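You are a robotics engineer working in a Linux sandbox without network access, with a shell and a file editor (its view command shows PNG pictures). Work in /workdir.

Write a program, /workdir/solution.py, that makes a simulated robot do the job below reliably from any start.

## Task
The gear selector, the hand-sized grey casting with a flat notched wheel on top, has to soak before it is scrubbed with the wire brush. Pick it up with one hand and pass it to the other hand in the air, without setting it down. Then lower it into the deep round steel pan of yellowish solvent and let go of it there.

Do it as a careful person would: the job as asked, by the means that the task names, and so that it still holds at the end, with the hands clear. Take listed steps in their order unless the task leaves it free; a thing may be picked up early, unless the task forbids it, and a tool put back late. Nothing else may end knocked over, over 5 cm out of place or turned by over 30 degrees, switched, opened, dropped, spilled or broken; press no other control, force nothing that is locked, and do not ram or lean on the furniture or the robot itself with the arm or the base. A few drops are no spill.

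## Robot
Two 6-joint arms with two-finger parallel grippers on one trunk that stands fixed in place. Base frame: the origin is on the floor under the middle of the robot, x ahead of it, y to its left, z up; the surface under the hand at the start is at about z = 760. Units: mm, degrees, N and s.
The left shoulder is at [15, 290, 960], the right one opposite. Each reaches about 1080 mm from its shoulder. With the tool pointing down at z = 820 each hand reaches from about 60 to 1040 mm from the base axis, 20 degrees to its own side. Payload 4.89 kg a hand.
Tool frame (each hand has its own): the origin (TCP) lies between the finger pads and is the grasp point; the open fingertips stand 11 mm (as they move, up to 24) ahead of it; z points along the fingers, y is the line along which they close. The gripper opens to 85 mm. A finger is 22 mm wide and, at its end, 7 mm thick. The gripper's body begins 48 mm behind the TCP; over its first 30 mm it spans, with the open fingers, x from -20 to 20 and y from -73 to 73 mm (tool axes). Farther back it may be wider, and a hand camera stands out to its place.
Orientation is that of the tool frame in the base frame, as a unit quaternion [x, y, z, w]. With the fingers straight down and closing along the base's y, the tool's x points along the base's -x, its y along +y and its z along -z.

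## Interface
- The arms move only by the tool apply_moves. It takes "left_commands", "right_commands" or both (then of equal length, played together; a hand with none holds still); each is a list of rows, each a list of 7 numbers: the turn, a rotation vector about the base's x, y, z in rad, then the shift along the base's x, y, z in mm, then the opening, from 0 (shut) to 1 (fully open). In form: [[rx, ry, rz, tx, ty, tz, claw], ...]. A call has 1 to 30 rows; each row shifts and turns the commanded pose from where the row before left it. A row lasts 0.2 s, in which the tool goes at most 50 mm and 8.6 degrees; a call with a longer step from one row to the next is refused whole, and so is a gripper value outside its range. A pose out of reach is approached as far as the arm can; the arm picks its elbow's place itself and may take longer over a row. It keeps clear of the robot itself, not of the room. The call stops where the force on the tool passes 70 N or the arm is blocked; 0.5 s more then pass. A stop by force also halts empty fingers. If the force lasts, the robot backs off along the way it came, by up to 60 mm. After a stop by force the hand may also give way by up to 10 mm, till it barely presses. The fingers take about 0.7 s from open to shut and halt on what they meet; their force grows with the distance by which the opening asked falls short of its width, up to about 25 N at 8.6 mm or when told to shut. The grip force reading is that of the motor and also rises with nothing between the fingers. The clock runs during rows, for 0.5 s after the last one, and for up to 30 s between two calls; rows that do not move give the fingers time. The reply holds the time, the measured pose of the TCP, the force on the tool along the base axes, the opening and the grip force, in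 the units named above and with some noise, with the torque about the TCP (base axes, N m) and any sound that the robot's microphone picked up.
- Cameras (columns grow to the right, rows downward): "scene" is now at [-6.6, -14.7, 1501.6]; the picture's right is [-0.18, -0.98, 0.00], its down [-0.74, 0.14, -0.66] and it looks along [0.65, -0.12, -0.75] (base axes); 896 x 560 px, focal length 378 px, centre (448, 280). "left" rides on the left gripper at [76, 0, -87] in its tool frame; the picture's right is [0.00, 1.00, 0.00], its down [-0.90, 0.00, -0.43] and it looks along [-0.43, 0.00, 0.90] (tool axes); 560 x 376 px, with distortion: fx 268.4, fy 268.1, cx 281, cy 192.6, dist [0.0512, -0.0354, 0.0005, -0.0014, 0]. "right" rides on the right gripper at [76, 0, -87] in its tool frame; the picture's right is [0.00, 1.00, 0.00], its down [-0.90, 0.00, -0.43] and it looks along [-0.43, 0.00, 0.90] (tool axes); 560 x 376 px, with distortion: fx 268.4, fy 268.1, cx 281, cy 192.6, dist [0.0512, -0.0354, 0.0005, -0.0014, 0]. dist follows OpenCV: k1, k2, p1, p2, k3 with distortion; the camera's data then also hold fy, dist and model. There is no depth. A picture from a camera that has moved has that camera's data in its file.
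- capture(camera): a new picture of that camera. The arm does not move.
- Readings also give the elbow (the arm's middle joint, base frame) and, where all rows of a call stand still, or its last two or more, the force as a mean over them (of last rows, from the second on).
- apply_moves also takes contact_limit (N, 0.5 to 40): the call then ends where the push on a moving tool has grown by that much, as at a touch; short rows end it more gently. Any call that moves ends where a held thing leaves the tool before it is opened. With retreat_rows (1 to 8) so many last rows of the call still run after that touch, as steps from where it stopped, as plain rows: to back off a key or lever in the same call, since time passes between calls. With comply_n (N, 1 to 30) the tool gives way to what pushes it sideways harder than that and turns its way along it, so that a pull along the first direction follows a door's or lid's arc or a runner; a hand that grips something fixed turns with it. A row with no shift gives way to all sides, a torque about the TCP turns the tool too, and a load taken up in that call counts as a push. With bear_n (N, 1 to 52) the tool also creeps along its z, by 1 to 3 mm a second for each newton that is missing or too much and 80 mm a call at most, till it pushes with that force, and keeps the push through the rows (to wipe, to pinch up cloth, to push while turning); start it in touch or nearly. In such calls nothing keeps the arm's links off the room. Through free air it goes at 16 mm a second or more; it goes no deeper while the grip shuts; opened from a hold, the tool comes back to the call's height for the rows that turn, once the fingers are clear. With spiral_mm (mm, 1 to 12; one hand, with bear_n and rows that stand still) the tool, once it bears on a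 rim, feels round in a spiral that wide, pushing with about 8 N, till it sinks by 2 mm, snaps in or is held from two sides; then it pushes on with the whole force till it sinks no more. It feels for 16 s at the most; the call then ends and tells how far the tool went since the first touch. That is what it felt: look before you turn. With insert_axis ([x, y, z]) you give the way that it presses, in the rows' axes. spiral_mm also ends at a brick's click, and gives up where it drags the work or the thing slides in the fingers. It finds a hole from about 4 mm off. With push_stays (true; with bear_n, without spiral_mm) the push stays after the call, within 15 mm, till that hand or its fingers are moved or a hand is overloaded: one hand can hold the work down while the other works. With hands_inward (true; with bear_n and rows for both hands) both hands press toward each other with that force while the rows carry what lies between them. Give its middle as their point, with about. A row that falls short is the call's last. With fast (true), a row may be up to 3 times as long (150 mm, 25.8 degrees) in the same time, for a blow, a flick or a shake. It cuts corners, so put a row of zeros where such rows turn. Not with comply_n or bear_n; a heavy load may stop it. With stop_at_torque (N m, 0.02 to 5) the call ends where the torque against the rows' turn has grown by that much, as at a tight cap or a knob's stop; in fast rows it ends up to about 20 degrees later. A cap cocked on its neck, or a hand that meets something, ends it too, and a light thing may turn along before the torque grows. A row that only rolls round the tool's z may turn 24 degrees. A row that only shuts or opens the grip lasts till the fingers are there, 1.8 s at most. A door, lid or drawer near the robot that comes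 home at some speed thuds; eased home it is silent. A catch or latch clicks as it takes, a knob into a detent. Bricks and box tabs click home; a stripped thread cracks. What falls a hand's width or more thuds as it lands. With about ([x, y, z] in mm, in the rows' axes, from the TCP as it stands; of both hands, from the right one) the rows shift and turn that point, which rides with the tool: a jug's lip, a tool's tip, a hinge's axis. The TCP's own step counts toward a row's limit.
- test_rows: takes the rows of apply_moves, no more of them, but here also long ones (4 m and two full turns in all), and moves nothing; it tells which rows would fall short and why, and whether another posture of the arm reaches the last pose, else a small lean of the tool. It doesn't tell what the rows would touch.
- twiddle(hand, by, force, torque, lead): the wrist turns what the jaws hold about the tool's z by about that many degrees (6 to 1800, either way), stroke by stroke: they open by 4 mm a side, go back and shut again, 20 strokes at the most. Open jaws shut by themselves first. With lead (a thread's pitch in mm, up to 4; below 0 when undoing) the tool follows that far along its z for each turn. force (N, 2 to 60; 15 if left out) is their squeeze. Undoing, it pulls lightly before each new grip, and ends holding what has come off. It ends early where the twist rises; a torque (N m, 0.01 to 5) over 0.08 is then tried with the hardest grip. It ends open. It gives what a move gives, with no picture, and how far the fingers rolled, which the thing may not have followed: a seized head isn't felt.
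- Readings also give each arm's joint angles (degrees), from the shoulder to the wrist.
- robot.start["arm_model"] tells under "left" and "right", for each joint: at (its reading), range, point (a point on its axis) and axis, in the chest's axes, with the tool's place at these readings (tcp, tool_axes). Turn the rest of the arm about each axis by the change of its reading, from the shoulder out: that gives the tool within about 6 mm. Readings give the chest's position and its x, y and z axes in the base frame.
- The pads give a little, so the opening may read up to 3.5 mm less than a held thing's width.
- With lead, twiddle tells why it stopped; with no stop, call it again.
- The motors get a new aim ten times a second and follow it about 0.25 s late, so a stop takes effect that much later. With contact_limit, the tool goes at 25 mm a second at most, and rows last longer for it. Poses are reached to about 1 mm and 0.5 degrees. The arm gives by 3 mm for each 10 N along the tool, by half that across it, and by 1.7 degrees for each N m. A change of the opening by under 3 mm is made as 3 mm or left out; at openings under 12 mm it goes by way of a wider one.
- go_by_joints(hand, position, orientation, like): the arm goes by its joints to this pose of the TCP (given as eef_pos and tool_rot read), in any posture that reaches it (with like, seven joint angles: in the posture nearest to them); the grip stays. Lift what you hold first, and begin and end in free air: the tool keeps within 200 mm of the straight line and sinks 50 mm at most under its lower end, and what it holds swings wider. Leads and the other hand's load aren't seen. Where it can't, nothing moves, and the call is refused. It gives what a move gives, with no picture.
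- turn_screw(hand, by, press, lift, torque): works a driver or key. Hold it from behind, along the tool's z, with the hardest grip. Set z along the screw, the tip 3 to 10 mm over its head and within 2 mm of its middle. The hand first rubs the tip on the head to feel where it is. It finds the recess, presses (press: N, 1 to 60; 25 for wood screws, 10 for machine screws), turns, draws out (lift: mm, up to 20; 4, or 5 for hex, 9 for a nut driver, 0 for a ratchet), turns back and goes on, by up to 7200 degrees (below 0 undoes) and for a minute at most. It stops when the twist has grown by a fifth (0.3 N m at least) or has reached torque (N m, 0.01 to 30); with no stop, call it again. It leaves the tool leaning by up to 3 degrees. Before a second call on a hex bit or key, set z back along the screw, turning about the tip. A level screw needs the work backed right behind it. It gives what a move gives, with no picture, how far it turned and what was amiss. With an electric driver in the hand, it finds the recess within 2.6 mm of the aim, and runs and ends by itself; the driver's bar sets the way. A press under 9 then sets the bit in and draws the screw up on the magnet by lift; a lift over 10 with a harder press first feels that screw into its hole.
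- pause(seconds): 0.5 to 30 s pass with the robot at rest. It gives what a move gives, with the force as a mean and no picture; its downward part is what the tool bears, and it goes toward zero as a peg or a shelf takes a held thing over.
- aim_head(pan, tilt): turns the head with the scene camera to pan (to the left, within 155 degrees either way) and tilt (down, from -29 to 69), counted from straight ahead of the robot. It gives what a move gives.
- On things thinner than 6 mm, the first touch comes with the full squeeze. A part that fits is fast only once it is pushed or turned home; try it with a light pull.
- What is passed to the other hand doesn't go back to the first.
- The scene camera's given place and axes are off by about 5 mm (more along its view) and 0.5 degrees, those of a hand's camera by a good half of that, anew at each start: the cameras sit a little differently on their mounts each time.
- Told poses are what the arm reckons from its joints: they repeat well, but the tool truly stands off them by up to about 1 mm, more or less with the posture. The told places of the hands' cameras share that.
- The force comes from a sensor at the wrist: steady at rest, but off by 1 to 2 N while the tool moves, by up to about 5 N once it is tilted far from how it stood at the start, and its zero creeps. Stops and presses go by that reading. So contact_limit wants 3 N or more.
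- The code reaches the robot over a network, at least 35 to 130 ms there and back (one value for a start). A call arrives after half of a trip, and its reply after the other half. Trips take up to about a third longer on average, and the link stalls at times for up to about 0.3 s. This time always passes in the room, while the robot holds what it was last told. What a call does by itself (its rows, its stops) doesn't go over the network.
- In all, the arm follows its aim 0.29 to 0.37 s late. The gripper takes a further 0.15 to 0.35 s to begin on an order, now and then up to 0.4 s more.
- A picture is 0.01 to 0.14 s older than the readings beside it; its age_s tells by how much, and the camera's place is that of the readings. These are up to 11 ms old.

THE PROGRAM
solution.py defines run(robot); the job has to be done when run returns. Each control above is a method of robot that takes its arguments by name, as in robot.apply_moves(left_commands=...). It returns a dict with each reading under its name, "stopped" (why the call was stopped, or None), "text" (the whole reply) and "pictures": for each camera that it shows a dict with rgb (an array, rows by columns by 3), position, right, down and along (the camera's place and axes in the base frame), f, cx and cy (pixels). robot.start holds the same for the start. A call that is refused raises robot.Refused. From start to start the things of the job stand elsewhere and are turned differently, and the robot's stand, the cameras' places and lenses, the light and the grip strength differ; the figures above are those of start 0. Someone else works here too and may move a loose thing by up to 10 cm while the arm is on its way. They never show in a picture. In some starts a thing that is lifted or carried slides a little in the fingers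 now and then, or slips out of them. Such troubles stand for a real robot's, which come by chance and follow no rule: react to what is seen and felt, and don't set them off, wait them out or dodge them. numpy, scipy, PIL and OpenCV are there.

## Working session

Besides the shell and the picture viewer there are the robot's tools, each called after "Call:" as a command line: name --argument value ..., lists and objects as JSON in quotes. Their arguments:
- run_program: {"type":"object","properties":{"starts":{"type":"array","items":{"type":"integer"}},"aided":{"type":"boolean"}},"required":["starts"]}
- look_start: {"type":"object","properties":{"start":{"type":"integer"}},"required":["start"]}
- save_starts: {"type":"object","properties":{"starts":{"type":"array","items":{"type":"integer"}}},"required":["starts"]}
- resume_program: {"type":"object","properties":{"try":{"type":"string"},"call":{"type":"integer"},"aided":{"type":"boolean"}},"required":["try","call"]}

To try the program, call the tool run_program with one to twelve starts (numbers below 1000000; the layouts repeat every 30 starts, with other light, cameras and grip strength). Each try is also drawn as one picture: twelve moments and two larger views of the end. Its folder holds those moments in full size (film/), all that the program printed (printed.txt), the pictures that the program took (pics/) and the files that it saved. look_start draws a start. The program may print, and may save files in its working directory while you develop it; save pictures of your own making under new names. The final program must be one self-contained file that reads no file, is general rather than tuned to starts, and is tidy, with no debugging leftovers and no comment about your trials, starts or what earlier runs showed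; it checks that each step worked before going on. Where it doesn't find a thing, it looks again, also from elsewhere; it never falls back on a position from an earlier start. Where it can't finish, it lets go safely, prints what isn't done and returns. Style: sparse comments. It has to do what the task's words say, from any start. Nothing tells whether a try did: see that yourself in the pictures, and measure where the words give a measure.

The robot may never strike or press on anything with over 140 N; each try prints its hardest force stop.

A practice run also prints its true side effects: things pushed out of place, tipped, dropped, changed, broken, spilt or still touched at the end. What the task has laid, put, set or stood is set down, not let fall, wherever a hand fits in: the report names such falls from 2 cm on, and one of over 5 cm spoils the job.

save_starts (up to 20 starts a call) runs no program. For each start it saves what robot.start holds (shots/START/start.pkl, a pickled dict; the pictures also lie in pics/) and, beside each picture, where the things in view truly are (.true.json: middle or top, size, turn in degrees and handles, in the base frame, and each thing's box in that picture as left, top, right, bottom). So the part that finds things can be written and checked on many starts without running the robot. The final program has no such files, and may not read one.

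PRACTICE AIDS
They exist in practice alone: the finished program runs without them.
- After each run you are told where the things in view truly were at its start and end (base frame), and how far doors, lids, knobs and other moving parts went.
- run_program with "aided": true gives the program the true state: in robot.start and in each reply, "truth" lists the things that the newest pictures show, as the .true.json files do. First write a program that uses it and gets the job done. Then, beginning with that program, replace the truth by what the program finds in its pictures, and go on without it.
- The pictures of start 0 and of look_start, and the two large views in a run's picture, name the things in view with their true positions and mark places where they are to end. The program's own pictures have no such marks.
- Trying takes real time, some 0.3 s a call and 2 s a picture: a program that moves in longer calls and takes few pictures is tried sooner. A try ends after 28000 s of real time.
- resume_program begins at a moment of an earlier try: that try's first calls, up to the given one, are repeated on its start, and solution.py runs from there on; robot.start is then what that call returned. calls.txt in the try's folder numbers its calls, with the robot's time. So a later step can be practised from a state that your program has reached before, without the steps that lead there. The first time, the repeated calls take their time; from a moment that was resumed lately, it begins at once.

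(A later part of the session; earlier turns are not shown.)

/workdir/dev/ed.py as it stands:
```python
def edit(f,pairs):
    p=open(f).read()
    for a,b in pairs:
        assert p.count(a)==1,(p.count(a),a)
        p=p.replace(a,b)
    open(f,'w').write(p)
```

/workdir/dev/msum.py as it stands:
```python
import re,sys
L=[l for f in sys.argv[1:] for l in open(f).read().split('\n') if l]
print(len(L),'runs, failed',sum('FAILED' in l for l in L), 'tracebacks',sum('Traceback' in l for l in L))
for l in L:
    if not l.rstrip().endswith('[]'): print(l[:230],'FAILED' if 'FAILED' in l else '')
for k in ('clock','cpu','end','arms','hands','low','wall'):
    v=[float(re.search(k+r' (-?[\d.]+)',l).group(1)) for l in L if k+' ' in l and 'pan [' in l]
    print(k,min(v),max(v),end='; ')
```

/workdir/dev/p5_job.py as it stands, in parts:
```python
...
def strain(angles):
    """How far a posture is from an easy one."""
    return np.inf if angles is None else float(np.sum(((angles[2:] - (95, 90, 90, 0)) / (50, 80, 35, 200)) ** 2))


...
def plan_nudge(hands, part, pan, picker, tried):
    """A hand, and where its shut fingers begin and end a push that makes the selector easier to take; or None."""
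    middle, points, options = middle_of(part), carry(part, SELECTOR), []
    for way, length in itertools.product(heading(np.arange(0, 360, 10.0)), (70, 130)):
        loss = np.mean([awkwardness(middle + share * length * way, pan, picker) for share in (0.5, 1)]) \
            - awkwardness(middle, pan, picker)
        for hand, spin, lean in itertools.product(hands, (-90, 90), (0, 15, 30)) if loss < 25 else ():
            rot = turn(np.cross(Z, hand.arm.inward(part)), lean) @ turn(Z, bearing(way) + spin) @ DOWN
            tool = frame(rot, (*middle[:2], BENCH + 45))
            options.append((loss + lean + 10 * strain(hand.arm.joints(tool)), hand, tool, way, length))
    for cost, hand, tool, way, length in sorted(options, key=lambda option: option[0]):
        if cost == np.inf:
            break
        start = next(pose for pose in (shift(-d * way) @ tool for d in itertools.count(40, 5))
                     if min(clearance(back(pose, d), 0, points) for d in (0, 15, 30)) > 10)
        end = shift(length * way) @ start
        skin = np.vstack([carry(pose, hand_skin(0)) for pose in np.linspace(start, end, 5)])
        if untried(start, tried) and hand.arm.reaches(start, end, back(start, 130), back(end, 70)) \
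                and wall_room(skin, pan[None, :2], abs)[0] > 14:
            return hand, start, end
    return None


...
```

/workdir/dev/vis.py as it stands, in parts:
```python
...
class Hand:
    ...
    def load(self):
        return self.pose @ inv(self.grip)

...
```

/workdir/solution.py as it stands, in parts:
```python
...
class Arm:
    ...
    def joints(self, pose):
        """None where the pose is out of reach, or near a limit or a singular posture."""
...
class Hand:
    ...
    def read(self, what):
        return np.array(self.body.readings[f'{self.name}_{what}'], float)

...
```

```bash
cd /workdir && export OMP_NUM_THREADS=1; python - <<'E'
import sys;sys.path.insert(0,'dev')
from ed import edit
edit('dev/p5_job.py',[("""            options.append((loss + lean + 10 * strain(hand.arm.joints(tool)), hand, tool, way, length))
""","""            cost = loss + lean + 10 * strain(hand.arm.joints(tool)) + 30 * (hand.arm is not picker)
            options.append((cost, hand, tool, way, length))
""")])
E
./build.sh final; awk 'length>120{print FILENAME": "FNR}' solution.py; python - <<'E'
import ast,re,collections
s=open('/workdir/solution.py').read();t=ast.parse(s)
names=collections.Counter(re.findall(r'[A-Za-z_]\w*',s))
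for n in ast.walk(t):
    if isinstance(n,(ast.FunctionDef,ast.ClassDef)) and names[n.name]<2: print('unused',n.name)
    if isinstance(n,ast.Name) and isinstance(n.ctx,ast.Store) and names[n.id]<2: print('unused',n.id)
    if isinstance(n,ast.alias) and names[n.asname or n.name]<2: print('unused',n.name)
    if isinstance(n,ast.Attribute) and isinstance(n.ctx,ast.Store) and names[n.attr]<2: print('unused',n.attr)
    if isinstance(n,ast.FunctionDef):
        used={m.id for m in ast.walk(n) if isinstance(m,ast.Name)}
        for a in n.args.args:
            if a.arg not in used and a.arg!='self': print('arg',n.name,a.arg)
E
grep -n "open(\|truth\|pickle\|sleep" solution.py
(timeout 500 python dev/mock.py rLF 6 > /tmp/m1 2>&1) & (timeout 500 python dev/mock.py rL 7 > /tmp/m2 2>&1); wait; python dev/msum.py /tmp/m1 /tmp/m2
```

```text
1317 solution.py
60 runs, failed 0 tracebacks 0
7 [1023.  195.] pan [567.  90.] clock 237 cpu 5 end 39 arms 202 hands 10.0 low 18 wall 11/19 (5, array([860.,  70.])) l:rim25 r:flat52 r:flat50 116 ['the selector could not be taken where it lay']  
clock 147.0 237.0; cpu 3.0 24.0; end 8.0 41.0; arms 169.0 273.0; hands 4.8 19.9; low 18.0 34.0; wall 7.0 47.0; 
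```

Call:
run_program --starts '[300000,309031,318062,327093,336124,345155,354186,363217,372248,381279,390310,399341]'

```text
start 300000: the program ran to its end; ended at 136 s after 48 calls; force stops 0; side effects: none; picture: runs/031_start300000/film.png
truly, at the start (base frame, mm): gear selector middle [820.0, 148.0, 788.0], turned -163.0 degrees; parts wash pan middle [567.0, -186.0, 798.0], turned 168.0 degrees; selector wheel middle [819.0, 153.0, 807.0], turned to 0.0 degrees (shut -36.0, open 36.0)
truly, at the end (base frame, mm): gear selector middle [535.0, -178.0, 792.0], turned -130.0 degrees; parts wash pan middle [567.0, -186.0, 798.0], turned 168.0 degrees; piston middle [520.0, -760.0, 790.0], turned -60.0 degrees; stator plate middle [505.0, -845.0, 770.0], turned -80.0 degrees
truly, parts that move: selector wheel turns from -36 (shut) to 36 (open) degrees: 0 at the start, 0 to 0 on the way, 0 at the end; roller lever turns from 0 (shut) to 18 (open) degrees: 0.1 at the start, 0.1 to 0.1 on the way, 0.1 at the end; lever roller turns from 0 (shut) to 360 (open) degrees: -0.2 at the start, -0.2 to -0.1 on the way, -0.2 at the end

start 309031: the program ran to its end; ended at 328 s after 101 calls; force stops 0; side effects: none; picture: runs/031_start309031/film.png
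truly, at the start (base frame, mm): gear selector middle [1029.0, 120.0, 788.0], turned 6.0 degrees; parts wash pan middle [521.0, -379.0, 798.0], turned -110.0 degrees; spark plug middle [350.0, 750.0, 810.0], turned -70.0 degrees; cylinder head middle [350.0, 750.0, 782.0], turned -70.0 degrees; wire brush middle [794.0, -364.0, 775.0], turned 68.0 degrees
truly, at the end (base frame, mm): gear selector middle [493.0, -368.0, 792.0], turned -135.0 degrees; parts wash pan middle [521.0, -379.0, 798.0], turned -110.0 degrees; piston middle [520.0, -810.0, 790.0], turned -60.0 degrees; selector wheel middle [489.0, -364.0, 811.0], turned to 0.0 degrees (shut -36.0, open 36.0); roller lever middle [533.0, -348.0, 818.0], turned to 0.1 degrees (shut 0.0, open 18.0); stator plate middle [505.0, -895.0, 770.0], turned -80.0 degrees
truly, parts that move: roller lever turns from 0 (shut) to 18 (open) degrees: 0.1 at the start, 0.1 to 0.1 on the way, 0.1 at the end; selector wheel turns from -36 (shut) to 36 (open) degrees: 0 at the start, 0 to 0 on the way, 0 at the end; lever roller turns from 0 (shut) to 360 (open) degrees: -1.7 at the start, -1.9 to -1.7 on the way, -1.9 at the end
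Trouble: the selector slipped out of the left hand
Trouble: the selector slipped out of the left hand
Trouble: the selector slipped out of the left hand

start 318062: the program ran to its end; ended at 141 s after 49 calls; force stops 0; side effects: none; picture: runs/031_start318062/film.png
truly, at the start (base frame, mm): gear selector middle [974.0, 55.0, 788.0], turned 130.0 degrees; parts wash pan middle [485.0, -116.0, 798.0], turned 42.0 degrees; wire brush middle [744.0, -414.0, 775.0], turned 68.0 degrees
truly, at the end (base frame, mm): gear selector middle [478.0, -130.0, 792.0], turned 102.0 degrees; parts wash pan middle [485.0, -116.0, 798.0], turned 42.0 degrees; piston middle [470.0, -860.0, 790.0], turned -60.0 degrees
truly, parts that move: selector wheel turns from -36 (shut) to 36 (open) degrees: 0 at the start, 0 to 0 on the way, 0 at the end; roller lever turns from 0 (shut) to 18 (open) degrees: 0.1 at the start, 0.1 to 0.1 on the way, 0.1 at the end; lever roller turns from 0 (shut) to 360 (open) degrees: 0 at the start, 0 to 0.1 on the way, 0.1 at the end

start 327093: the program ran to its end; ended at 162 s after 61 calls; force stops 0; side effects: none; picture: runs/031_start327093/film.png
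truly, at the start (base frame, mm): gear selector middle [778.0, 282.0, 788.0], turned 3.0 degrees; parts wash pan middle [568.0, -214.0, 798.0], turned 161.0 degrees; wire brush middle [794.0, -314.0, 775.0], turned 68.0 degrees; roller lever middle [734.0, 293.0, 814.0], turned to 0.1 degrees (shut 0.0, open 18.0); selector wheel middle [778.0, 276.0, 807.0], turned to 0.0 degrees (shut -36.0, open 36.0); domed hub cap middle [933.0, -146.0, 798.0], turned -90.0 degrees
truly, at the end (base frame, mm): gear selector middle [572.0, -211.0, 792.0], turned 119.0 degrees; parts wash pan middle [568.0, -214.0, 798.0], turned 161.0 degrees; piston middle [520.0, -760.0, 790.0], turned -60.0 degrees; stator plate middle [505.0, -845.0, 770.0], turned -80.0 degrees
truly, parts that move: roller lever turns from 0 (shut) to 18 (open) degrees: 0.1 at the start, 0.1 to 0.1 on the way, 0.1 at the end; selector wheel turns from -36 (shut) to 36 (open) degrees: 0 at the start, 0 to 0 on the way, 0 at the end; lever roller turns from 0 (shut) to 360 (open) degrees: 1.1 at the start, 0.9 to 1.2 on the way, 0.9 at the end
Trouble: the selector slipped out of the right hand

start 336124: the program ran to its end; ended at 132 s after 52 calls; force stops 0; side effects: none; picture: runs/031_start336124/film.png
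truly, at the start (base frame, mm): gear selector middle [819.0, 147.0, 788.0], turned 41.0 degrees; parts wash pan middle [521.0, -129.0, 798.0], turned -54.0 degrees; wire brush middle [794.0, -364.0, 775.0], turned 68.0 degrees; roller lever middle [777.0, 129.0, 814.0], turned to 0.1 degrees (shut 0.0, open 18.0); selector wheel middle [822.0, 143.0, 807.0], turned to 0.0 degrees (shut -36.0, open 36.0); domed hub cap middle [933.0, -196.0, 798.0], turned -90.0 degrees
truly, at the end (base frame, mm): gear selector middle [502.0, -159.0, 792.0], turned -47.0 degrees; parts wash pan middle [521.0, -129.0, 798.0], turned -54.0 degrees; piston middle [520.0, -810.0, 790.0], turned -60.0 degrees; stator plate middle [505.0, -895.0, 770.0], turned -80.0 degrees
truly, parts that move: roller lever turns from 0 (shut) to 18 (open) degrees: 0.1 at the start, 0.1 to 0.1 on the way, 0.1 at the end; selector wheel turns from -36 (shut) to 36 (open) degrees: 0 at the start, 0 to 0 on the way, 0 at the end; lever roller turns from 0 (shut) to 360 (open) degrees: 0.3 at the start, 0.3 to 0.5 on the way, 0.4 at the end

start 345155: the program ran to its end; ended at 137 s after 48 calls; force stops 0; side effects: none; picture: runs/031_start345155/film.png
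truly, at the start (base frame, mm): gear selector middle [805.0, 78.0, 788.0], turned 144.0 degrees; parts wash pan middle [539.0, -69.0, 798.0], turned 151.0 degrees
truly, at the end (base frame, mm): gear selector middle [509.0, -58.0, 792.0], turned -126.0 degrees; parts wash pan middle [539.0, -69.0, 798.0], turned 151.0 degrees; piston middle [520.0, -860.0, 790.0], turned -60.0 degrees
truly, parts that move: roller lever turns from 0 (shut) to 18 (open) degrees: 0.1 at the start, 0.1 to 0.1 on the way, 0.1 at the end; selector wheel turns from -36 (shut) to 36 (open) degrees: 0 at the start, 0 to 0 on the way, 0 at the end; lever roller turns from 0 (shut) to 360 (open) degrees: -0 at the start, -0 to 0.2 on the way, 0.1 at the end

start 354186: the program ran to its end; ended at 139 s after 49 calls; force stops 0; side effects: none; picture: runs/031_start354186/film.png
truly, at the start (base frame, mm): gear selector middle [819.0, 92.0, 788.0], turned -108.0 degrees; parts wash pan middle [501.0, 12.0, 798.0], turned -88.0 degrees; roller lever middle [845.0, 129.0, 814.0], turned to 0.1 degrees (shut 0.0, open 18.0); selector wheel middle [813.0, 94.0, 807.0], turned to 0.0 degrees (shut -36.0, open 36.0); wire brush middle [794.0, -414.0, 775.0], turned 68.0 degrees
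truly, at the end (base frame, mm): gear selector middle [470.0, 21.0, 792.0], turned -128.0 degrees; parts wash pan middle [501.0, 12.0, 798.0], turned -88.0 degrees; piston middle [520.0, -860.0, 790.0], turned -60.0 degrees
truly, parts that move: roller lever turns from 0 (shut) to 18 (open) degrees: 0.1 at the start, 0.1 to 0.1 on the way, 0.1 at the end; selector wheel turns from -36 (shut) to 36 (open) degrees: 0 at the start, 0 to 0.1 on the way, 0 at the end; lever roller turns from 0 (shut) to 360 (open) degrees: 0 at the start, 0 to 0.2 on the way, 0.1 at the end

start 363217: the program ran to its end; ended at 129 s after 47 calls; force stops 0; side effects: none; picture: runs/031_start363217/film.png
truly, at the start (base frame, mm): gear selector middle [1021.0, 193.0, 788.0], turned 161.0 degrees; parts wash pan middle [567.0, 90.0, 798.0], turned 43.0 degrees
truly, at the end (base frame, mm): gear selector middle [600.0, 111.0, 792.0], turned 102.0 degrees; parts wash pan middle [567.0, 90.0, 798.0], turned 43.0 degrees; piston middle [520.0, -760.0, 790.0], turned -60.0 degrees; stator plate middle [505.0, -845.0, 770.0], turned -80.0 degrees
truly, parts that move: selector wheel turns from -36 (shut) to 36 (open) degrees: 0 at the start, 0 to 0 on the way, 0 at the end; roller lever turns from 0 (shut) to 18 (open) degrees: 0.1 at the start, 0.1 to 0.1 on the way, 0.1 at the end; lever roller turns from 0 (shut) to 360 (open) degrees: 0.5 at the start, 0.2 to 0.5 on the way, 0.2 at the end

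start 372248: the program ran to its end; ended at 140 s after 49 calls; force stops 0; side effects: none; picture: runs/031_start372248/film.png
truly, at the start (base frame, mm): gear selector middle [908.0, 106.0, 788.0], turned -75.0 degrees; parts wash pan middle [453.0, -131.0, 798.0], turned -25.0 degrees; wire brush middle [744.0, -364.0, 775.0], turned 68.0 degrees
truly, at the end (base frame, mm): gear selector middle [428.0, -150.0, 792.0], turned -63.0 degrees; parts wash pan middle [453.0, -131.0, 798.0], turned -25.0 degrees; piston middle [470.0, -810.0, 790.0], turned -60.0 degrees; stator plate middle [455.0, -895.0, 770.0], turned -80.0 degrees
truly, parts that move: roller lever turns from 0 (shut) to 18 (open) degrees: 0.1 at the start, 0.1 to 0.1 on the way, 0.1 at the end; selector wheel turns from -36 (shut) to 36 (open) degrees: 0 at the start, 0 to 0 on the way, 0 at the end; lever roller turns from 0 (shut) to 360 (open) degrees: 0.2 at the start, -1.2 to 0.3 on the way, -1.2 at the end

start 381279: the program ran to its end; ended at 130 s after 48 calls; force stops 0; side effects: none; picture: runs/031_start381279/film.png
truly, at the start (base frame, mm): gear selector middle [738.0, 99.0, 788.0], turned 79.0 degrees; parts wash pan middle [480.0, -30.0, 798.0], turned 126.0 degrees; wire brush middle [744.0, -414.0, 775.0], turned 68.0 degrees; selector wheel middle [744.0, 98.0, 807.0], turned to 0.0 degrees (shut -36.0, open 36.0); roller lever middle [717.0, 59.0, 814.0], turned to 0.1 degrees (shut 0.0, open 18.0); lever roller middle [733.0, 59.0, 811.0], turned to 0.1 degrees (shut 0.0, open 360.0); domed hub cap middle [883.0, -246.0, 798.0], turned -90.0 degrees; flywheel side crankcase middle [861.0, -184.0, 789.0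], turned -90.0 degrees; steel strap middle [958.0, -253.0, 819.0], turned -45.0 degrees
truly, at the end (base frame, mm): gear selector middle [464.0, -59.0, 792.0], turned -42.0 degrees; parts wash pan middle [480.0, -30.0, 798.0], turned 126.0 degrees; piston middle [470.0, -860.0, 790.0], turned -60.0 degrees
truly, parts that move: selector wheel turns from -36 (shut) to 36 (open) degrees: 0 at the start, 0 to 0 on the way, 0 at the end; roller lever turns from 0 (shut) to 18 (open) degrees: 0.1 at the start, 0.1 to 0.1 on the way, 0.1 at the end; lever roller turns from 0 (shut) to 360 (open) degrees: 0.1 at the start, 0 to 0.2 on the way, 0 at the end

start 390310: the program ran to its end; ended at 134 s after 48 calls; force stops 0; side effects: none; picture: runs/031_start390310/film.png
truly, at the start (base frame, mm): gear selector middle [847.0, 216.0, 788.0], turned 80.0 degrees; parts wash pan middle [607.0, -287.0, 798.0], turned 124.0 degrees; roller lever middle [826.0, 176.0, 814.0], turned to 0.1 degrees (shut 0.0, open 18.0); selector wheel middle [853.0, 215.0, 807.0], turned to 0.0 degrees (shut -36.0, open 36.0); wire brush middle [844.0, -364.0, 775.0], turned 68.0 degrees
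truly, at the end (base frame, mm): gear selector middle [584.0, -268.0, 792.0], turned -146.0 degrees; parts wash pan middle [607.0, -287.0, 798.0], turned 124.0 degrees; piston middle [570.0, -810.0, 790.0], turned -60.0 degrees
truly, parts that move: roller lever turns from 0 (shut) to 18 (open) degrees: 0.1 at the start, 0.1 to 0.1 on the way, 0.1 at the end; selector wheel turns from -36 (shut) to 36 (open) degrees: 0 at the start, 0 to 0 on the way, 0 at the end; lever roller turns from 0 (shut) to 360 (open) degrees: 0.1 at the start, 0.1 to 0.3 on the way, 0.1 at the end

start 399341: the program ran to its end; ended at 125 s after 48 calls; force stops 0; side effects: none; picture: runs/031_start399341/film.png
truly, at the start (base frame, mm): gear selector middle [778.0, 133.0, 788.0], turned 88.0 degrees; parts wash pan middle [499.0, -22.0, 798.0], turned 104.0 degrees; wire brush middle [744.0, -364.0, 775.0], turned 68.0 degrees; domed hub cap middle [883.0, -196.0, 798.0], turned -90.0 degrees; selector wheel middle [784.0, 133.0, 807.0], turned to 0.0 degrees (shut -36.0, open 36.0); roller lever middle [763.0, 90.0, 814.0], turned to 0.1 degrees (shut 0.0, open 18.0); lever roller middle [779.0, 92.0, 811.0], turned to 0.1 degrees (shut 0.0, open 360.0); steel strap middle [958.0, -203.0, 819.0], turned -45.0 degrees; flywheel side crankcase middle [861.0, -134.0, 789.0], turned -90.0 degrees
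truly, at the end (base frame, mm): gear selector middle [493.0, -55.0, 792.0], turned -31.0 degrees; parts wash pan middle [499.0, -22.0, 798.0], turned 104.0 degrees; piston middle [470.0, -810.0, 790.0], turned -60.0 degrees; stator plate middle [455.0, -895.0, 770.0], turned -80.0 degrees
truly, parts that move: selector wheel turns from -36 (shut) to 36 (open) degrees: 0 at the start, 0 to 0 on the way, 0 at the end; roller lever turns from 0 (shut) to 18 (open) degrees: 0.1 at the start, 0.1 to 0.1 on the way, 0.1 at the end; lever roller turns from 0 (shut) to 360 (open) degrees: 0.1 at the start, -0.1 to 0.2 on the way, -0.1 at the end
```

```bash
cd /workdir; md5sum solution.py dev/vis.py; cp solution.py dev/final_v2.py; ls runs/031_start300000 runs/031_start300000/film runs/031_start300000/pics; cat runs/031_start300000/calls.txt | tr '\n' ';'; sed -n '/def montage/,/^$/p' dev/util.py
```

```text
baa701d4c5fe42f3de978a267d72d5a6  solution.py
baa701d4c5fe42f3de978a267d72d5a6  dev/vis.py
runs/031_start300000:
calls.txt
film
film.png
pics
printed.txt
solution.py

runs/031_start300000/film:
00_0s.png
01_10s.png
02_25s.png
03_33s.png
04_50s.png
05_67s.png
06_80s.png
07_96s.png
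08_107s.png
09_113s.png
10_126s.png
11_136s.png

runs/031_start300000/pics:
000_left.json
000_left.png
000_right.json
000_right.png
000_scene.json
000_scene.png
005_scene.json
005_scene.png
007_right.json
007_right.png
012_left.json
012_left.png
016_left.json
016_left.png
018_left.json
018_left.png
023_left.json
023_left.png
033_left.json
033_left.png
041_left.json
041_left.png
050_right.json
050_right.png
064_right.json
064_right.png
1 5.7 s apply_moves;2 9.2 s apply_moves;3 10.4 s aim_head;4 10.4 s capture;5 15.0 s apply_moves;6 15.0 s capture;7 19.4 s apply_moves;8 24.7 s apply_moves;9 24.8 s capture;10 27.8 s apply_moves;11 33.5 s apply_moves;12 33.5 s capture;13 37.7 s apply_moves;14 37.8 s capture;15 40.4 s apply_moves;16 41.9 s apply_moves;17 43.8 s apply_moves;18 43.9 s capture;19 49.8 s apply_moves;20 57.3 s apply_moves;21 60.2 s apply_moves;22 61.5 s apply_moves;23 67.5 s apply_moves;24 69.2 s apply_moves;25 69.2 s capture;26 72.1 s apply_moves;27 75.0 s apply_moves;28 76.3 s apply_moves;29 77.6 s apply_moves;30 80.2 s apply_moves;31 80.3 s capture;32 81.9 s apply_moves;33 83.5 s apply_moves;34 89.3 s apply_moves;35 96.2 s apply_moves;36 101.7 s apply_moves;37 101.7 s capture;38 107.2 s apply_moves;39 110.8 s apply_moves;40 112.1 s apply_moves;41 113.4 s apply_moves;42 114.9 s apply_moves;43 116.1 s apply_moves;44 119.5 s apply_moves;45 126.3 s apply_moves;46 131.6 s apply_moves;47 131.6 s capture;48 136.0 s apply_moves;
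```

View /workdir/runs/031_start327093/film.png

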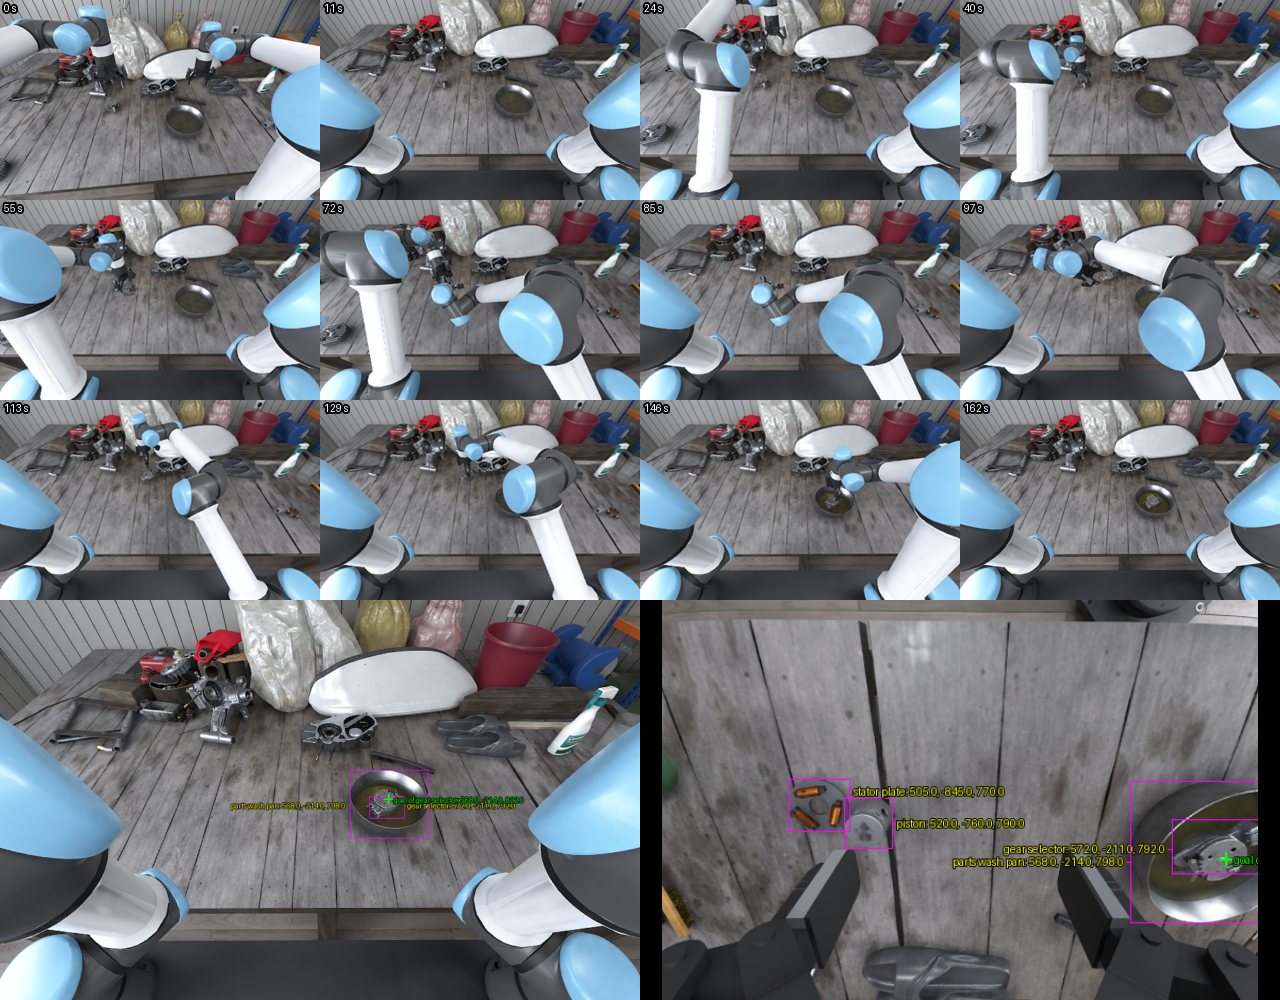

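View /workdir/runs/031_start309031/film.png

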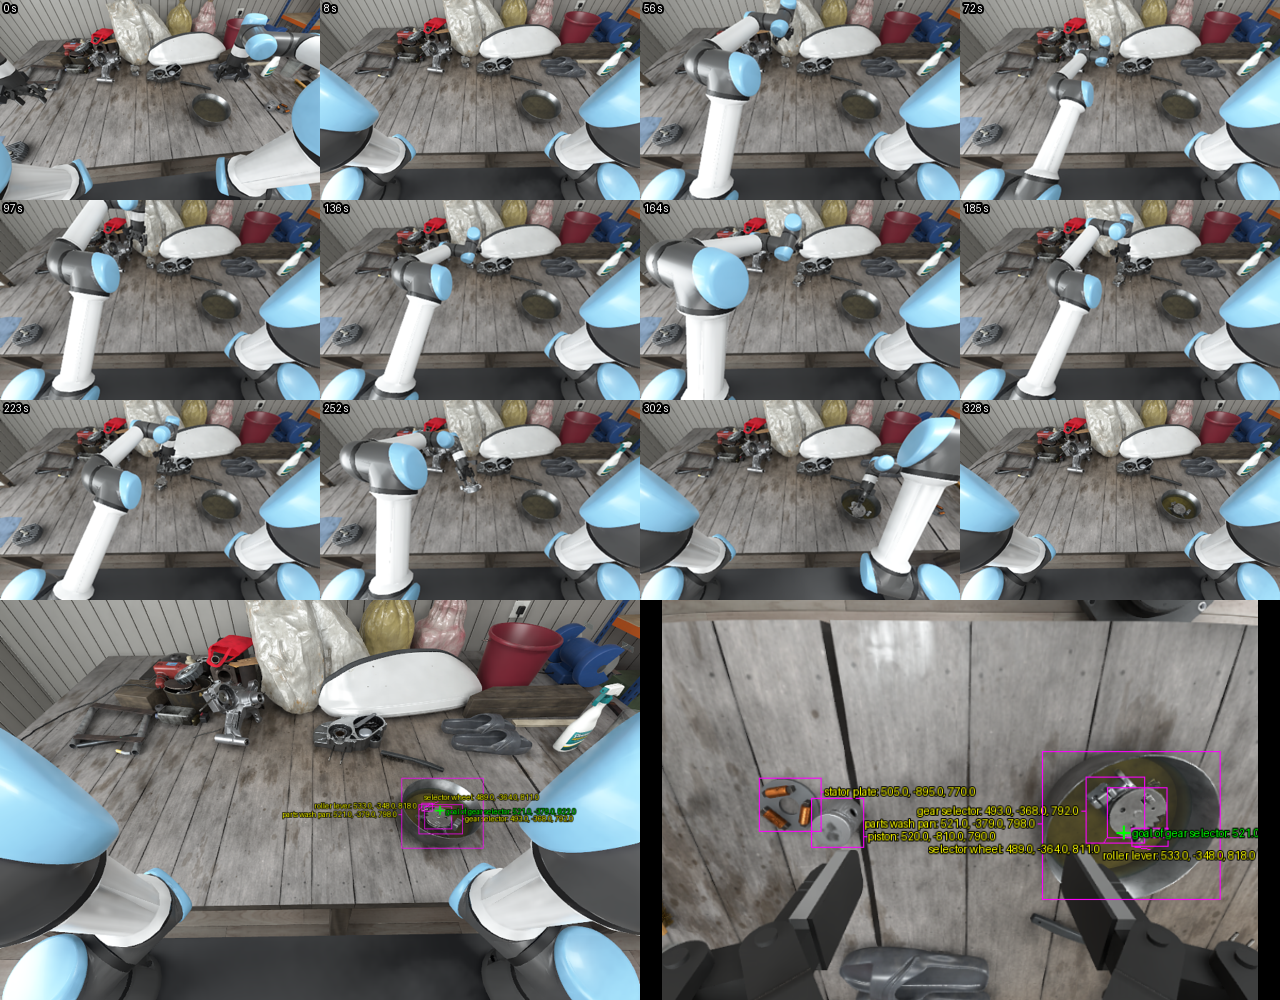

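```bash
cd /workdir && cat > dev/verify.py <<'E'
import sys,glob,os,json,cv2,numpy as np
runs=sorted(glob.glob(f'/workdir/runs/{sys.argv[1]}_*'));tiles=[]
for r in runs:
    P=sorted(glob.glob(r+'/pics/*.png'));J={p:json.load(open(p[:-4]+'.json')) for p in P}
    # the picture after the pass: the second of two tilted, low views by one hand camera from about the same place
    c=[b for a,b in zip(P,P[1:]) if a[-8:]==b[-8:] and 'scene' not in a and 35<np.linalg.norm(np.subtract(J[a]['position'],J[b]['position']))<60 and np.linalg.norm(np.subtract(J[a]['along'],J[b]['along']))<0.02 and J[b]['position'][2]>J[a]['position'][2]+15 and J[b]['position'][2]<1120]
    row=[]
    for p in (c[-1] if c else None,P[-1]):
        im=cv2.resize(cv2.imread(p),(336,226),interpolation=cv2.INTER_AREA) if p else np.zeros((226,336,3),np.uint8)
        cv2.putText(im,r.split('start')[1]+' '+(os.path.basename(p)[:-4] if p else ''),(4,14),0,0.45,(0,255,255),1);row.append(im)
    tiles.append(np.hstack(row))
while len(tiles)%2: tiles.append(tiles[0]*0)
cv2.imwrite('/workdir/view/v.png',np.vstack([np.hstack(tiles[k:k+2]) for k in range(0,len(tiles),2)]))
E
python dev/verify.py 031
```

```text
(no output)
```

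View /workdir/view/v.png

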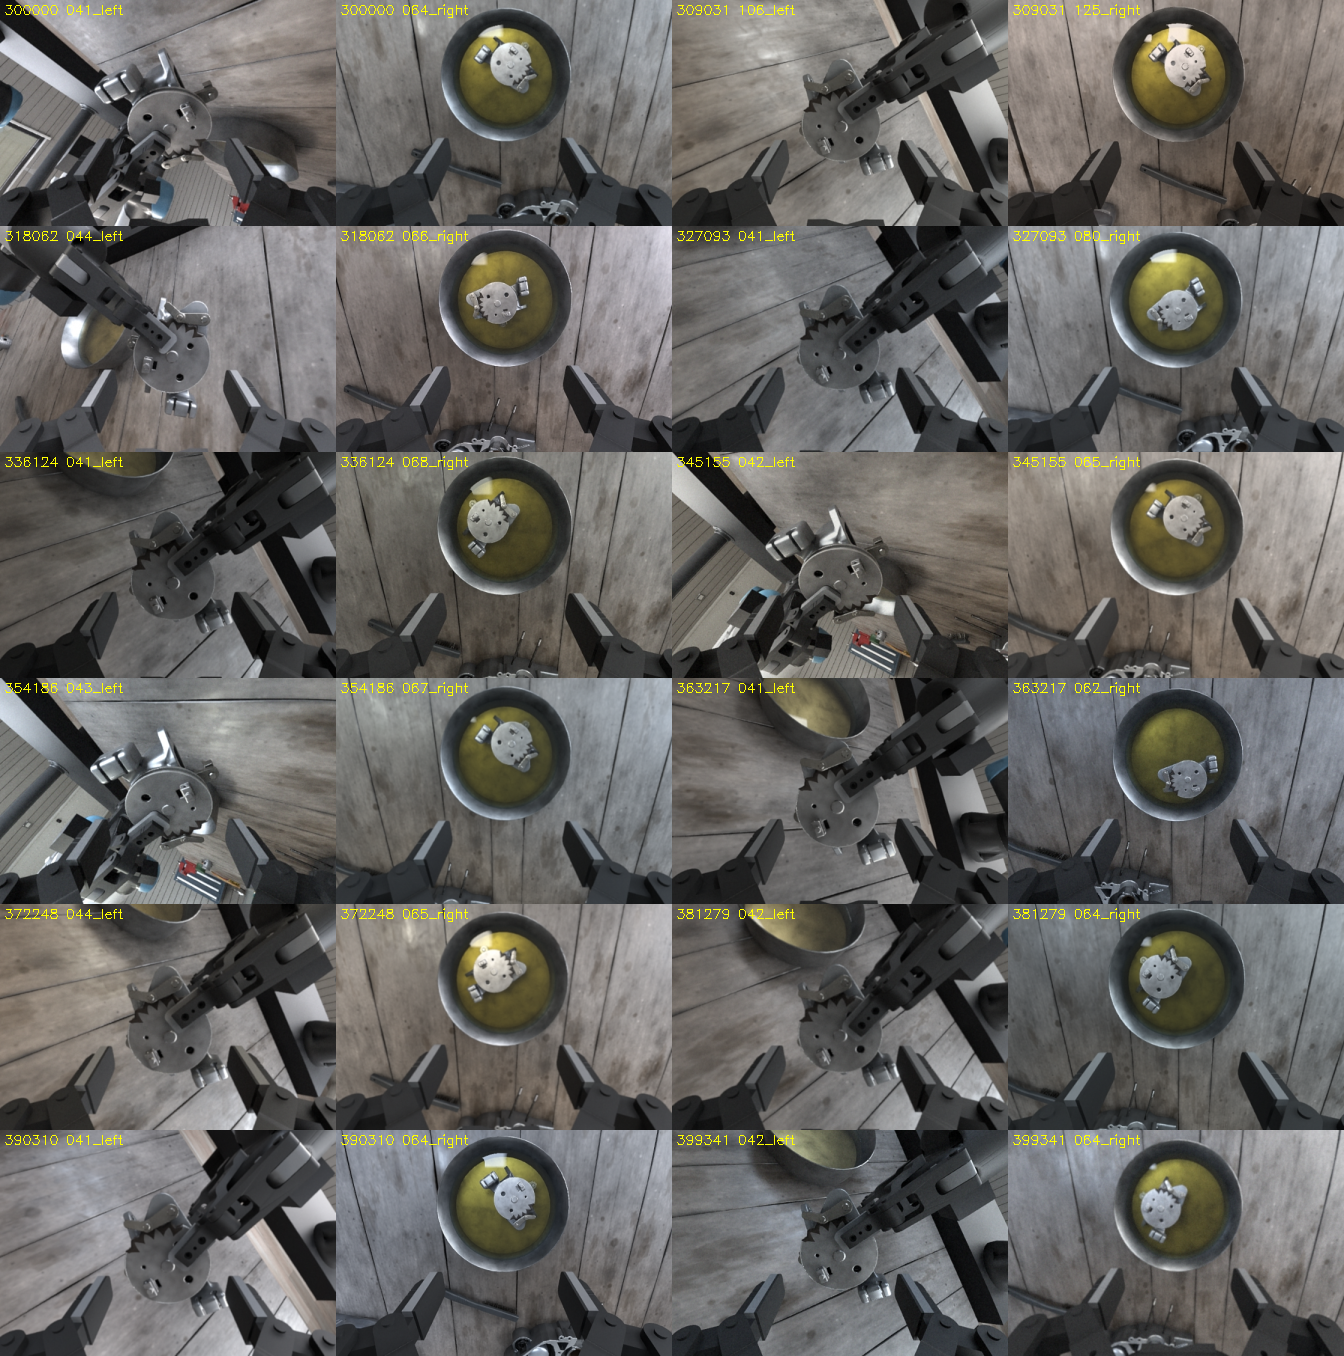

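Call:
run_program --starts '[408372,417403,426434,435465,444496,453527,462558,471589,480620]'

```text
start 408372: the program ran to its end; ended at 384 s after 139 calls; force stops 0; side effects: none; picture: runs/032_start408372/film.png
truly, at the start (base frame, mm): gear selector middle [834.0, 94.0, 788.0], turned -154.0 degrees; parts wash pan middle [626.0, -295.0, 798.0], turned 175.0 degrees; selector wheel middle [832.0, 100.0, 807.0], turned to 0.0 degrees (shut -36.0, open 36.0); piston middle [570.0, -810.0, 790.0], turned -60.0 degrees; roller lever middle [879.0, 101.0, 814.0], turned to 0.1 degrees (shut 0.0, open 18.0); wire brush middle [844.0, -364.0, 775.0], turned 68.0 degrees
truly, at the end (base frame, mm): gear selector middle [628.0, -293.0, 792.0], turned -45.0 degrees; parts wash pan middle [624.0, -299.0, 798.0], turned 176.0 degrees; piston middle [570.0, -810.0, 790.0], turned -60.0 degrees
truly, parts that move: selector wheel turns from -36 (shut) to 36 (open) degrees: 0 at the start, 0 to 0 on the way, 0 at the end; roller lever turns from 0 (shut) to 18 (open) degrees: 0.1 at the start, 0.1 to 0.1 on the way, 0.1 at the end
Trouble: the selector slipped out of the left hand
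Trouble: the selector slipped out of the left hand
Trouble: the selector slipped out of the right hand
Trouble: the selector could not be taken where it lay
Trouble: the selector slipped out of the right hand
Trouble: the selector slipped out of the right hand

start 417403: the program ran to its end; ended at 140 s after 49 calls; force stops 0; side effects: none; picture: runs/032_start417403/film.png
truly, at the start (base frame, mm): gear selector middle [952.0, 118.0, 788.0], turned -72.0 degrees; parts wash pan middle [544.0, -353.0, 798.0], turned 124.0 degrees; spark plug middle [350.0, 750.0, 810.0], turned -70.0 degrees; cylinder head middle [350.0, 750.0, 782.0], turned -70.0 degrees
truly, at the end (base frame, mm): gear selector middle [515.0, -337.0, 792.0], turned -144.0 degrees; parts wash pan middle [544.0, -353.0, 798.0], turned 124.0 degrees; piston middle [520.0, -810.0, 790.0], turned -60.0 degrees; selector wheel middle [512.0, -332.0, 811.0], turned to 0.0 degrees (shut -36.0, open 36.0); roller lever middle [557.0, -322.0, 818.0], turned to 0.1 degrees (shut 0.0, open 18.0); stator plate middle [505.0, -895.0, 770.0], turned -80.0 degrees
truly, parts that move: roller lever turns from 0 (shut) to 18 (open) degrees: 0.1 at the start, 0.1 to 0.1 on the way, 0.1 at the end; selector wheel turns from -36 (shut) to 36 (open) degrees: 0 at the start, 0 to 0 on the way, 0 at the end; lever roller turns from 0 (shut) to 360 (open) degrees: 0.1 at the start, -2.2 to 0.3 on the way, -2.2 at the end

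start 426434: the program ran to its end; ended at 134 s after 48 calls; force stops 0; side effects: none; picture: runs/032_start426434/film.png
truly, at the start (base frame, mm): gear selector middle [869.0, 91.0, 788.0], turned 169.0 degrees; parts wash pan middle [607.0, -207.0, 798.0], turned -159.0 degrees; spark plug middle [400.0, 750.0, 810.0], turned -70.0 degrees; cylinder head middle [400.0, 750.0, 782.0], turned -70.0 degrees; wire brush middle [844.0, -364.0, 775.0], turned 68.0 degrees
truly, at the end (base frame, mm): gear selector middle [576.0, -191.0, 792.0], turned -143.0 degrees; parts wash pan middle [607.0, -207.0, 798.0], turned -159.0 degrees; piston middle [570.0, -810.0, 790.0], turned -60.0 degrees
truly, parts that move: selector wheel turns from -36 (shut) to 36 (open) degrees: 0 at the start, 0 to 0 on the way, 0 at the end; roller lever turns from 0 (shut) to 18 (open) degrees: 0.1 at the start, 0.1 to 0.1 on the way, 0.1 at the end; lever roller turns from 0 (shut) to 360 (open) degrees: -0.1 at the start, -0.1 to -0.1 on the way, -0.1 at the end

start 435465: the program ran to its end; ended at 129 s after 48 calls; force stops 0; side effects: none; picture: runs/032_start435465/film.png
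truly, at the start (base frame, mm): gear selector middle [975.0, 49.0, 788.0], turned -178.0 degrees; parts wash pan middle [453.0, -290.0, 798.0], turned 27.0 degrees; wire brush middle [744.0, -414.0, 775.0], turned 68.0 degrees; spark plug middle [300.0, 700.0, 810.0], turned -70.0 degrees; cylinder head middle [300.0, 700.0, 782.0], turned -70.0 degrees
truly, at the end (base frame, mm): gear selector middle [422.0, -287.0, 792.0], turned -123.0 degrees; parts wash pan middle [453.0, -290.0, 798.0], turned 27.0 degrees; piston middle [470.0, -860.0, 790.0], turned -60.0 degrees; selector wheel middle [418.0, -284.0, 811.0], turned to 0.0 degrees (shut -36.0, open 36.0)
truly, parts that move: selector wheel turns from -36 (shut) to 36 (open) degrees: 0 at the start, 0 to 0 on the way, 0 at the end; roller lever turns from 0 (shut) to 18 (open) degrees: 0.1 at the start, 0.1 to 0.1 on the way, 0.1 at the end; lever roller turns from 0 (shut) to 360 (open) degrees: 0.1 at the start, 0.1 to 0.1 on the way, 0.1 at the end

start 444496: the program ran to its end; ended at 130 s after 48 calls; force stops 0; side effects: none; picture: runs/032_start444496/film.png
truly, at the start (base frame, mm): gear selector middle [876.0, 91.0, 788.0], turned 28.0 degrees; parts wash pan middle [609.0, -188.0, 798.0], turned -29.0 degrees; roller lever middle [832.0, 83.0, 814.0], turned to 0.1 degrees (shut 0.0, open 18.0); lever roller middle [841.0, 70.0, 811.0], turned to 0.1 degrees (shut 0.0, open 360.0); wire brush middle [844.0, -414.0, 775.0], turned 68.0 degrees; selector wheel middle [879.0, 86.0, 807.0], turned to 0.0 degrees (shut -36.0, open 36.0)
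truly, at the end (base frame, mm): gear selector middle [594.0, -217.0, 792.0], turned -42.0 degrees; parts wash pan middle [609.0, -188.0, 798.0], turned -29.0 degrees; cylinder head middle [400.0, 700.0, 782.0], turned -70.0 degrees; piston middle [570.0, -860.0, 790.0], turned -60.0 degrees
truly, parts that move: roller lever turns from 0 (shut) to 18 (open) degrees: 0.1 at the start, 0.1 to 0.1 on the way, 0.1 at the end; lever roller turns from 0 (shut) to 360 (open) degrees: 0.1 at the start, -0.2 to 0.1 on the way, -0.2 at the end; selector wheel turns from -36 (shut) to 36 (open) degrees: 0 at the start, 0 to 0 on the way, 0 at the end

start 453527: the program ran to its end; ended at 211 s after 74 calls; force stops 0; side effects: none; picture: runs/032_start453527/film.png
truly, at the start (base frame, mm): gear selector middle [883.0, 101.0, 788.0], turned 157.0 degrees; parts wash pan middle [543.0, -45.0, 798.0], turned -89.0 degrees; selector wheel middle [886.0, 107.0, 807.0], turned to 0.0 degrees (shut -36.0, open 36.0)
truly, at the end (base frame, mm): gear selector middle [548.0, -48.0, 792.0], turned 164.0 degrees; parts wash pan middle [543.0, -45.0, 798.0], turned -89.0 degrees; piston middle [520.0, -860.0, 790.0], turned -60.0 degrees
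truly, parts that move: selector wheel turns from -36 (shut) to 36 (open) degrees: 0 at the start, 0 to 0 on the way, 0 at the end; roller lever turns from 0 (shut) to 18 (open) degrees: 0.1 at the start, 0.1 to 0.1 on the way, 0.1 at the end; lever roller turns from 0 (shut) to 360 (open) degrees: 3.7 at the start, 3.7 to 3.8 on the way, 3.7 at the end
Trouble: the selector slipped out of the left hand
Trouble: the selector could not be taken where it lay

start 462558: the program ran to its end; ended at 139 s after 48 calls; force stops 0; side effects: none; picture: runs/032_start462558/film.png
truly, at the start (base frame, mm): gear selector middle [983.0, 105.0, 788.0], turned -73.0 degrees; parts wash pan middle [576.0, -24.0, 798.0], turned 162.0 degrees; wire brush middle [794.0, -364.0, 775.0], turned 68.0 degrees; roller lever middle [983.0, 150.0, 814.0], turned to 0.1 degrees (shut 0.0, open 18.0)
truly, at the end (base frame, mm): gear selector middle [537.0, -19.0, 792.0], turned -100.0 degrees; parts wash pan middle [576.0, -24.0, 798.0], turned 162.0 degrees; piston middle [520.0, -810.0, 790.0], turned -60.0 degrees; stator plate middle [505.0, -895.0, 770.0], turned -80.0 degrees
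truly, parts that move: roller lever turns from 0 (shut) to 18 (open) degrees: 0.1 at the start, 0.1 to 1 on the way, 0.1 at the end; selector wheel turns from -36 (shut) to 36 (open) degrees: 0 at the start, 0 to 0.7 on the way, 0 at the end

start 471589: the program ran to its end; ended at 171 s after 66 calls; force stops 0; side effects: none; picture: runs/032_start471589/film.png
truly, at the start (base frame, mm): gear selector middle [824.0, 80.0, 788.0], turned -4.0 degrees; parts wash pan middle [520.0, -342.0, 798.0], turned 70.0 degrees; roller lever middle [782.0, 96.0, 814.0], turned to 0.1 degrees (shut 0.0, open 18.0); selector wheel middle [824.0, 74.0, 807.0], turned to 0.0 degrees (shut -36.0, open 36.0); wire brush middle [744.0, -364.0, 775.0], turned 68.0 degrees; piston middle [470.0, -810.0, 790.0], turned -60.0 degrees
truly, at the end (base frame, mm): gear selector middle [499.0, -326.0, 792.0], turned -150.0 degrees; parts wash pan middle [520.0, -342.0, 798.0], turned 70.0 degrees; piston middle [470.0, -810.0, 790.0], turned -60.0 degrees; selector wheel middle [497.0, -321.0, 811.0], turned to 0.0 degrees (shut -36.0, open 36.0); stator plate middle [455.0, -895.0, 770.0], turned -80.0 degrees; roller lever middle [543.0, -316.0, 818.0], turned to 0.1 degrees (shut 0.0, open 18.0)
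truly, parts that move: roller lever turns from 0 (shut) to 18 (open) degrees: 0.1 at the start, 0.1 to 0.1 on the way, 0.1 at the end; selector wheel turns from -36 (shut) to 36 (open) degrees: 0 at the start, 0 to 0 on the way, 0 at the end; lever roller turns from 0 (shut) to 360 (open) degrees: 0.1 at the start, 0 to 0.1 on the way, 0 at the end
Trouble: the selector slipped out of the left hand

start 480620: the program ran to its end; ended at 291 s after 98 calls; force stops 0; side effects: none; picture: runs/032_start480620/film.png
truly, at the start (base frame, mm): gear selector middle [874.0, 190.0, 788.0], turned -158.0 degrees; parts wash pan middle [535.0, -254.0, 798.0], turned -102.0 degrees; wire brush middle [744.0, -314.0, 775.0], turned 68.0 degrees
truly, at the end (base frame, mm): gear selector middle [535.0, -250.0, 792.0], turned -179.0 degrees; parts wash pan middle [535.0, -254.0, 798.0], turned -102.0 degrees; piston middle [470.0, -760.0, 790.0], turned -60.0 degrees; stator plate middle [455.0, -845.0, 770.0], turned -80.0 degrees
truly, parts that move: selector wheel turns from -36 (shut) to 36 (open) degrees: 0 at the start, 0 to 0 on the way, 0 at the end; roller lever turns from 0 (shut) to 18 (open) degrees: 0.1 at the start, 0 to 0.1 on the way, 0.1 at the end
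Trouble: the selector slipped out of the left hand
Trouble: the selector slipped out of the left hand
Trouble: the selector slipped out of the right hand
```

```bash
cd /workdir; md5sum solution.py dev/final_v2.py; python dev/verify.py 032
```

```text
baa701d4c5fe42f3de978a267d72d5a6  solution.py
baa701d4c5fe42f3de978a267d72d5a6  dev/final_v2.py
```

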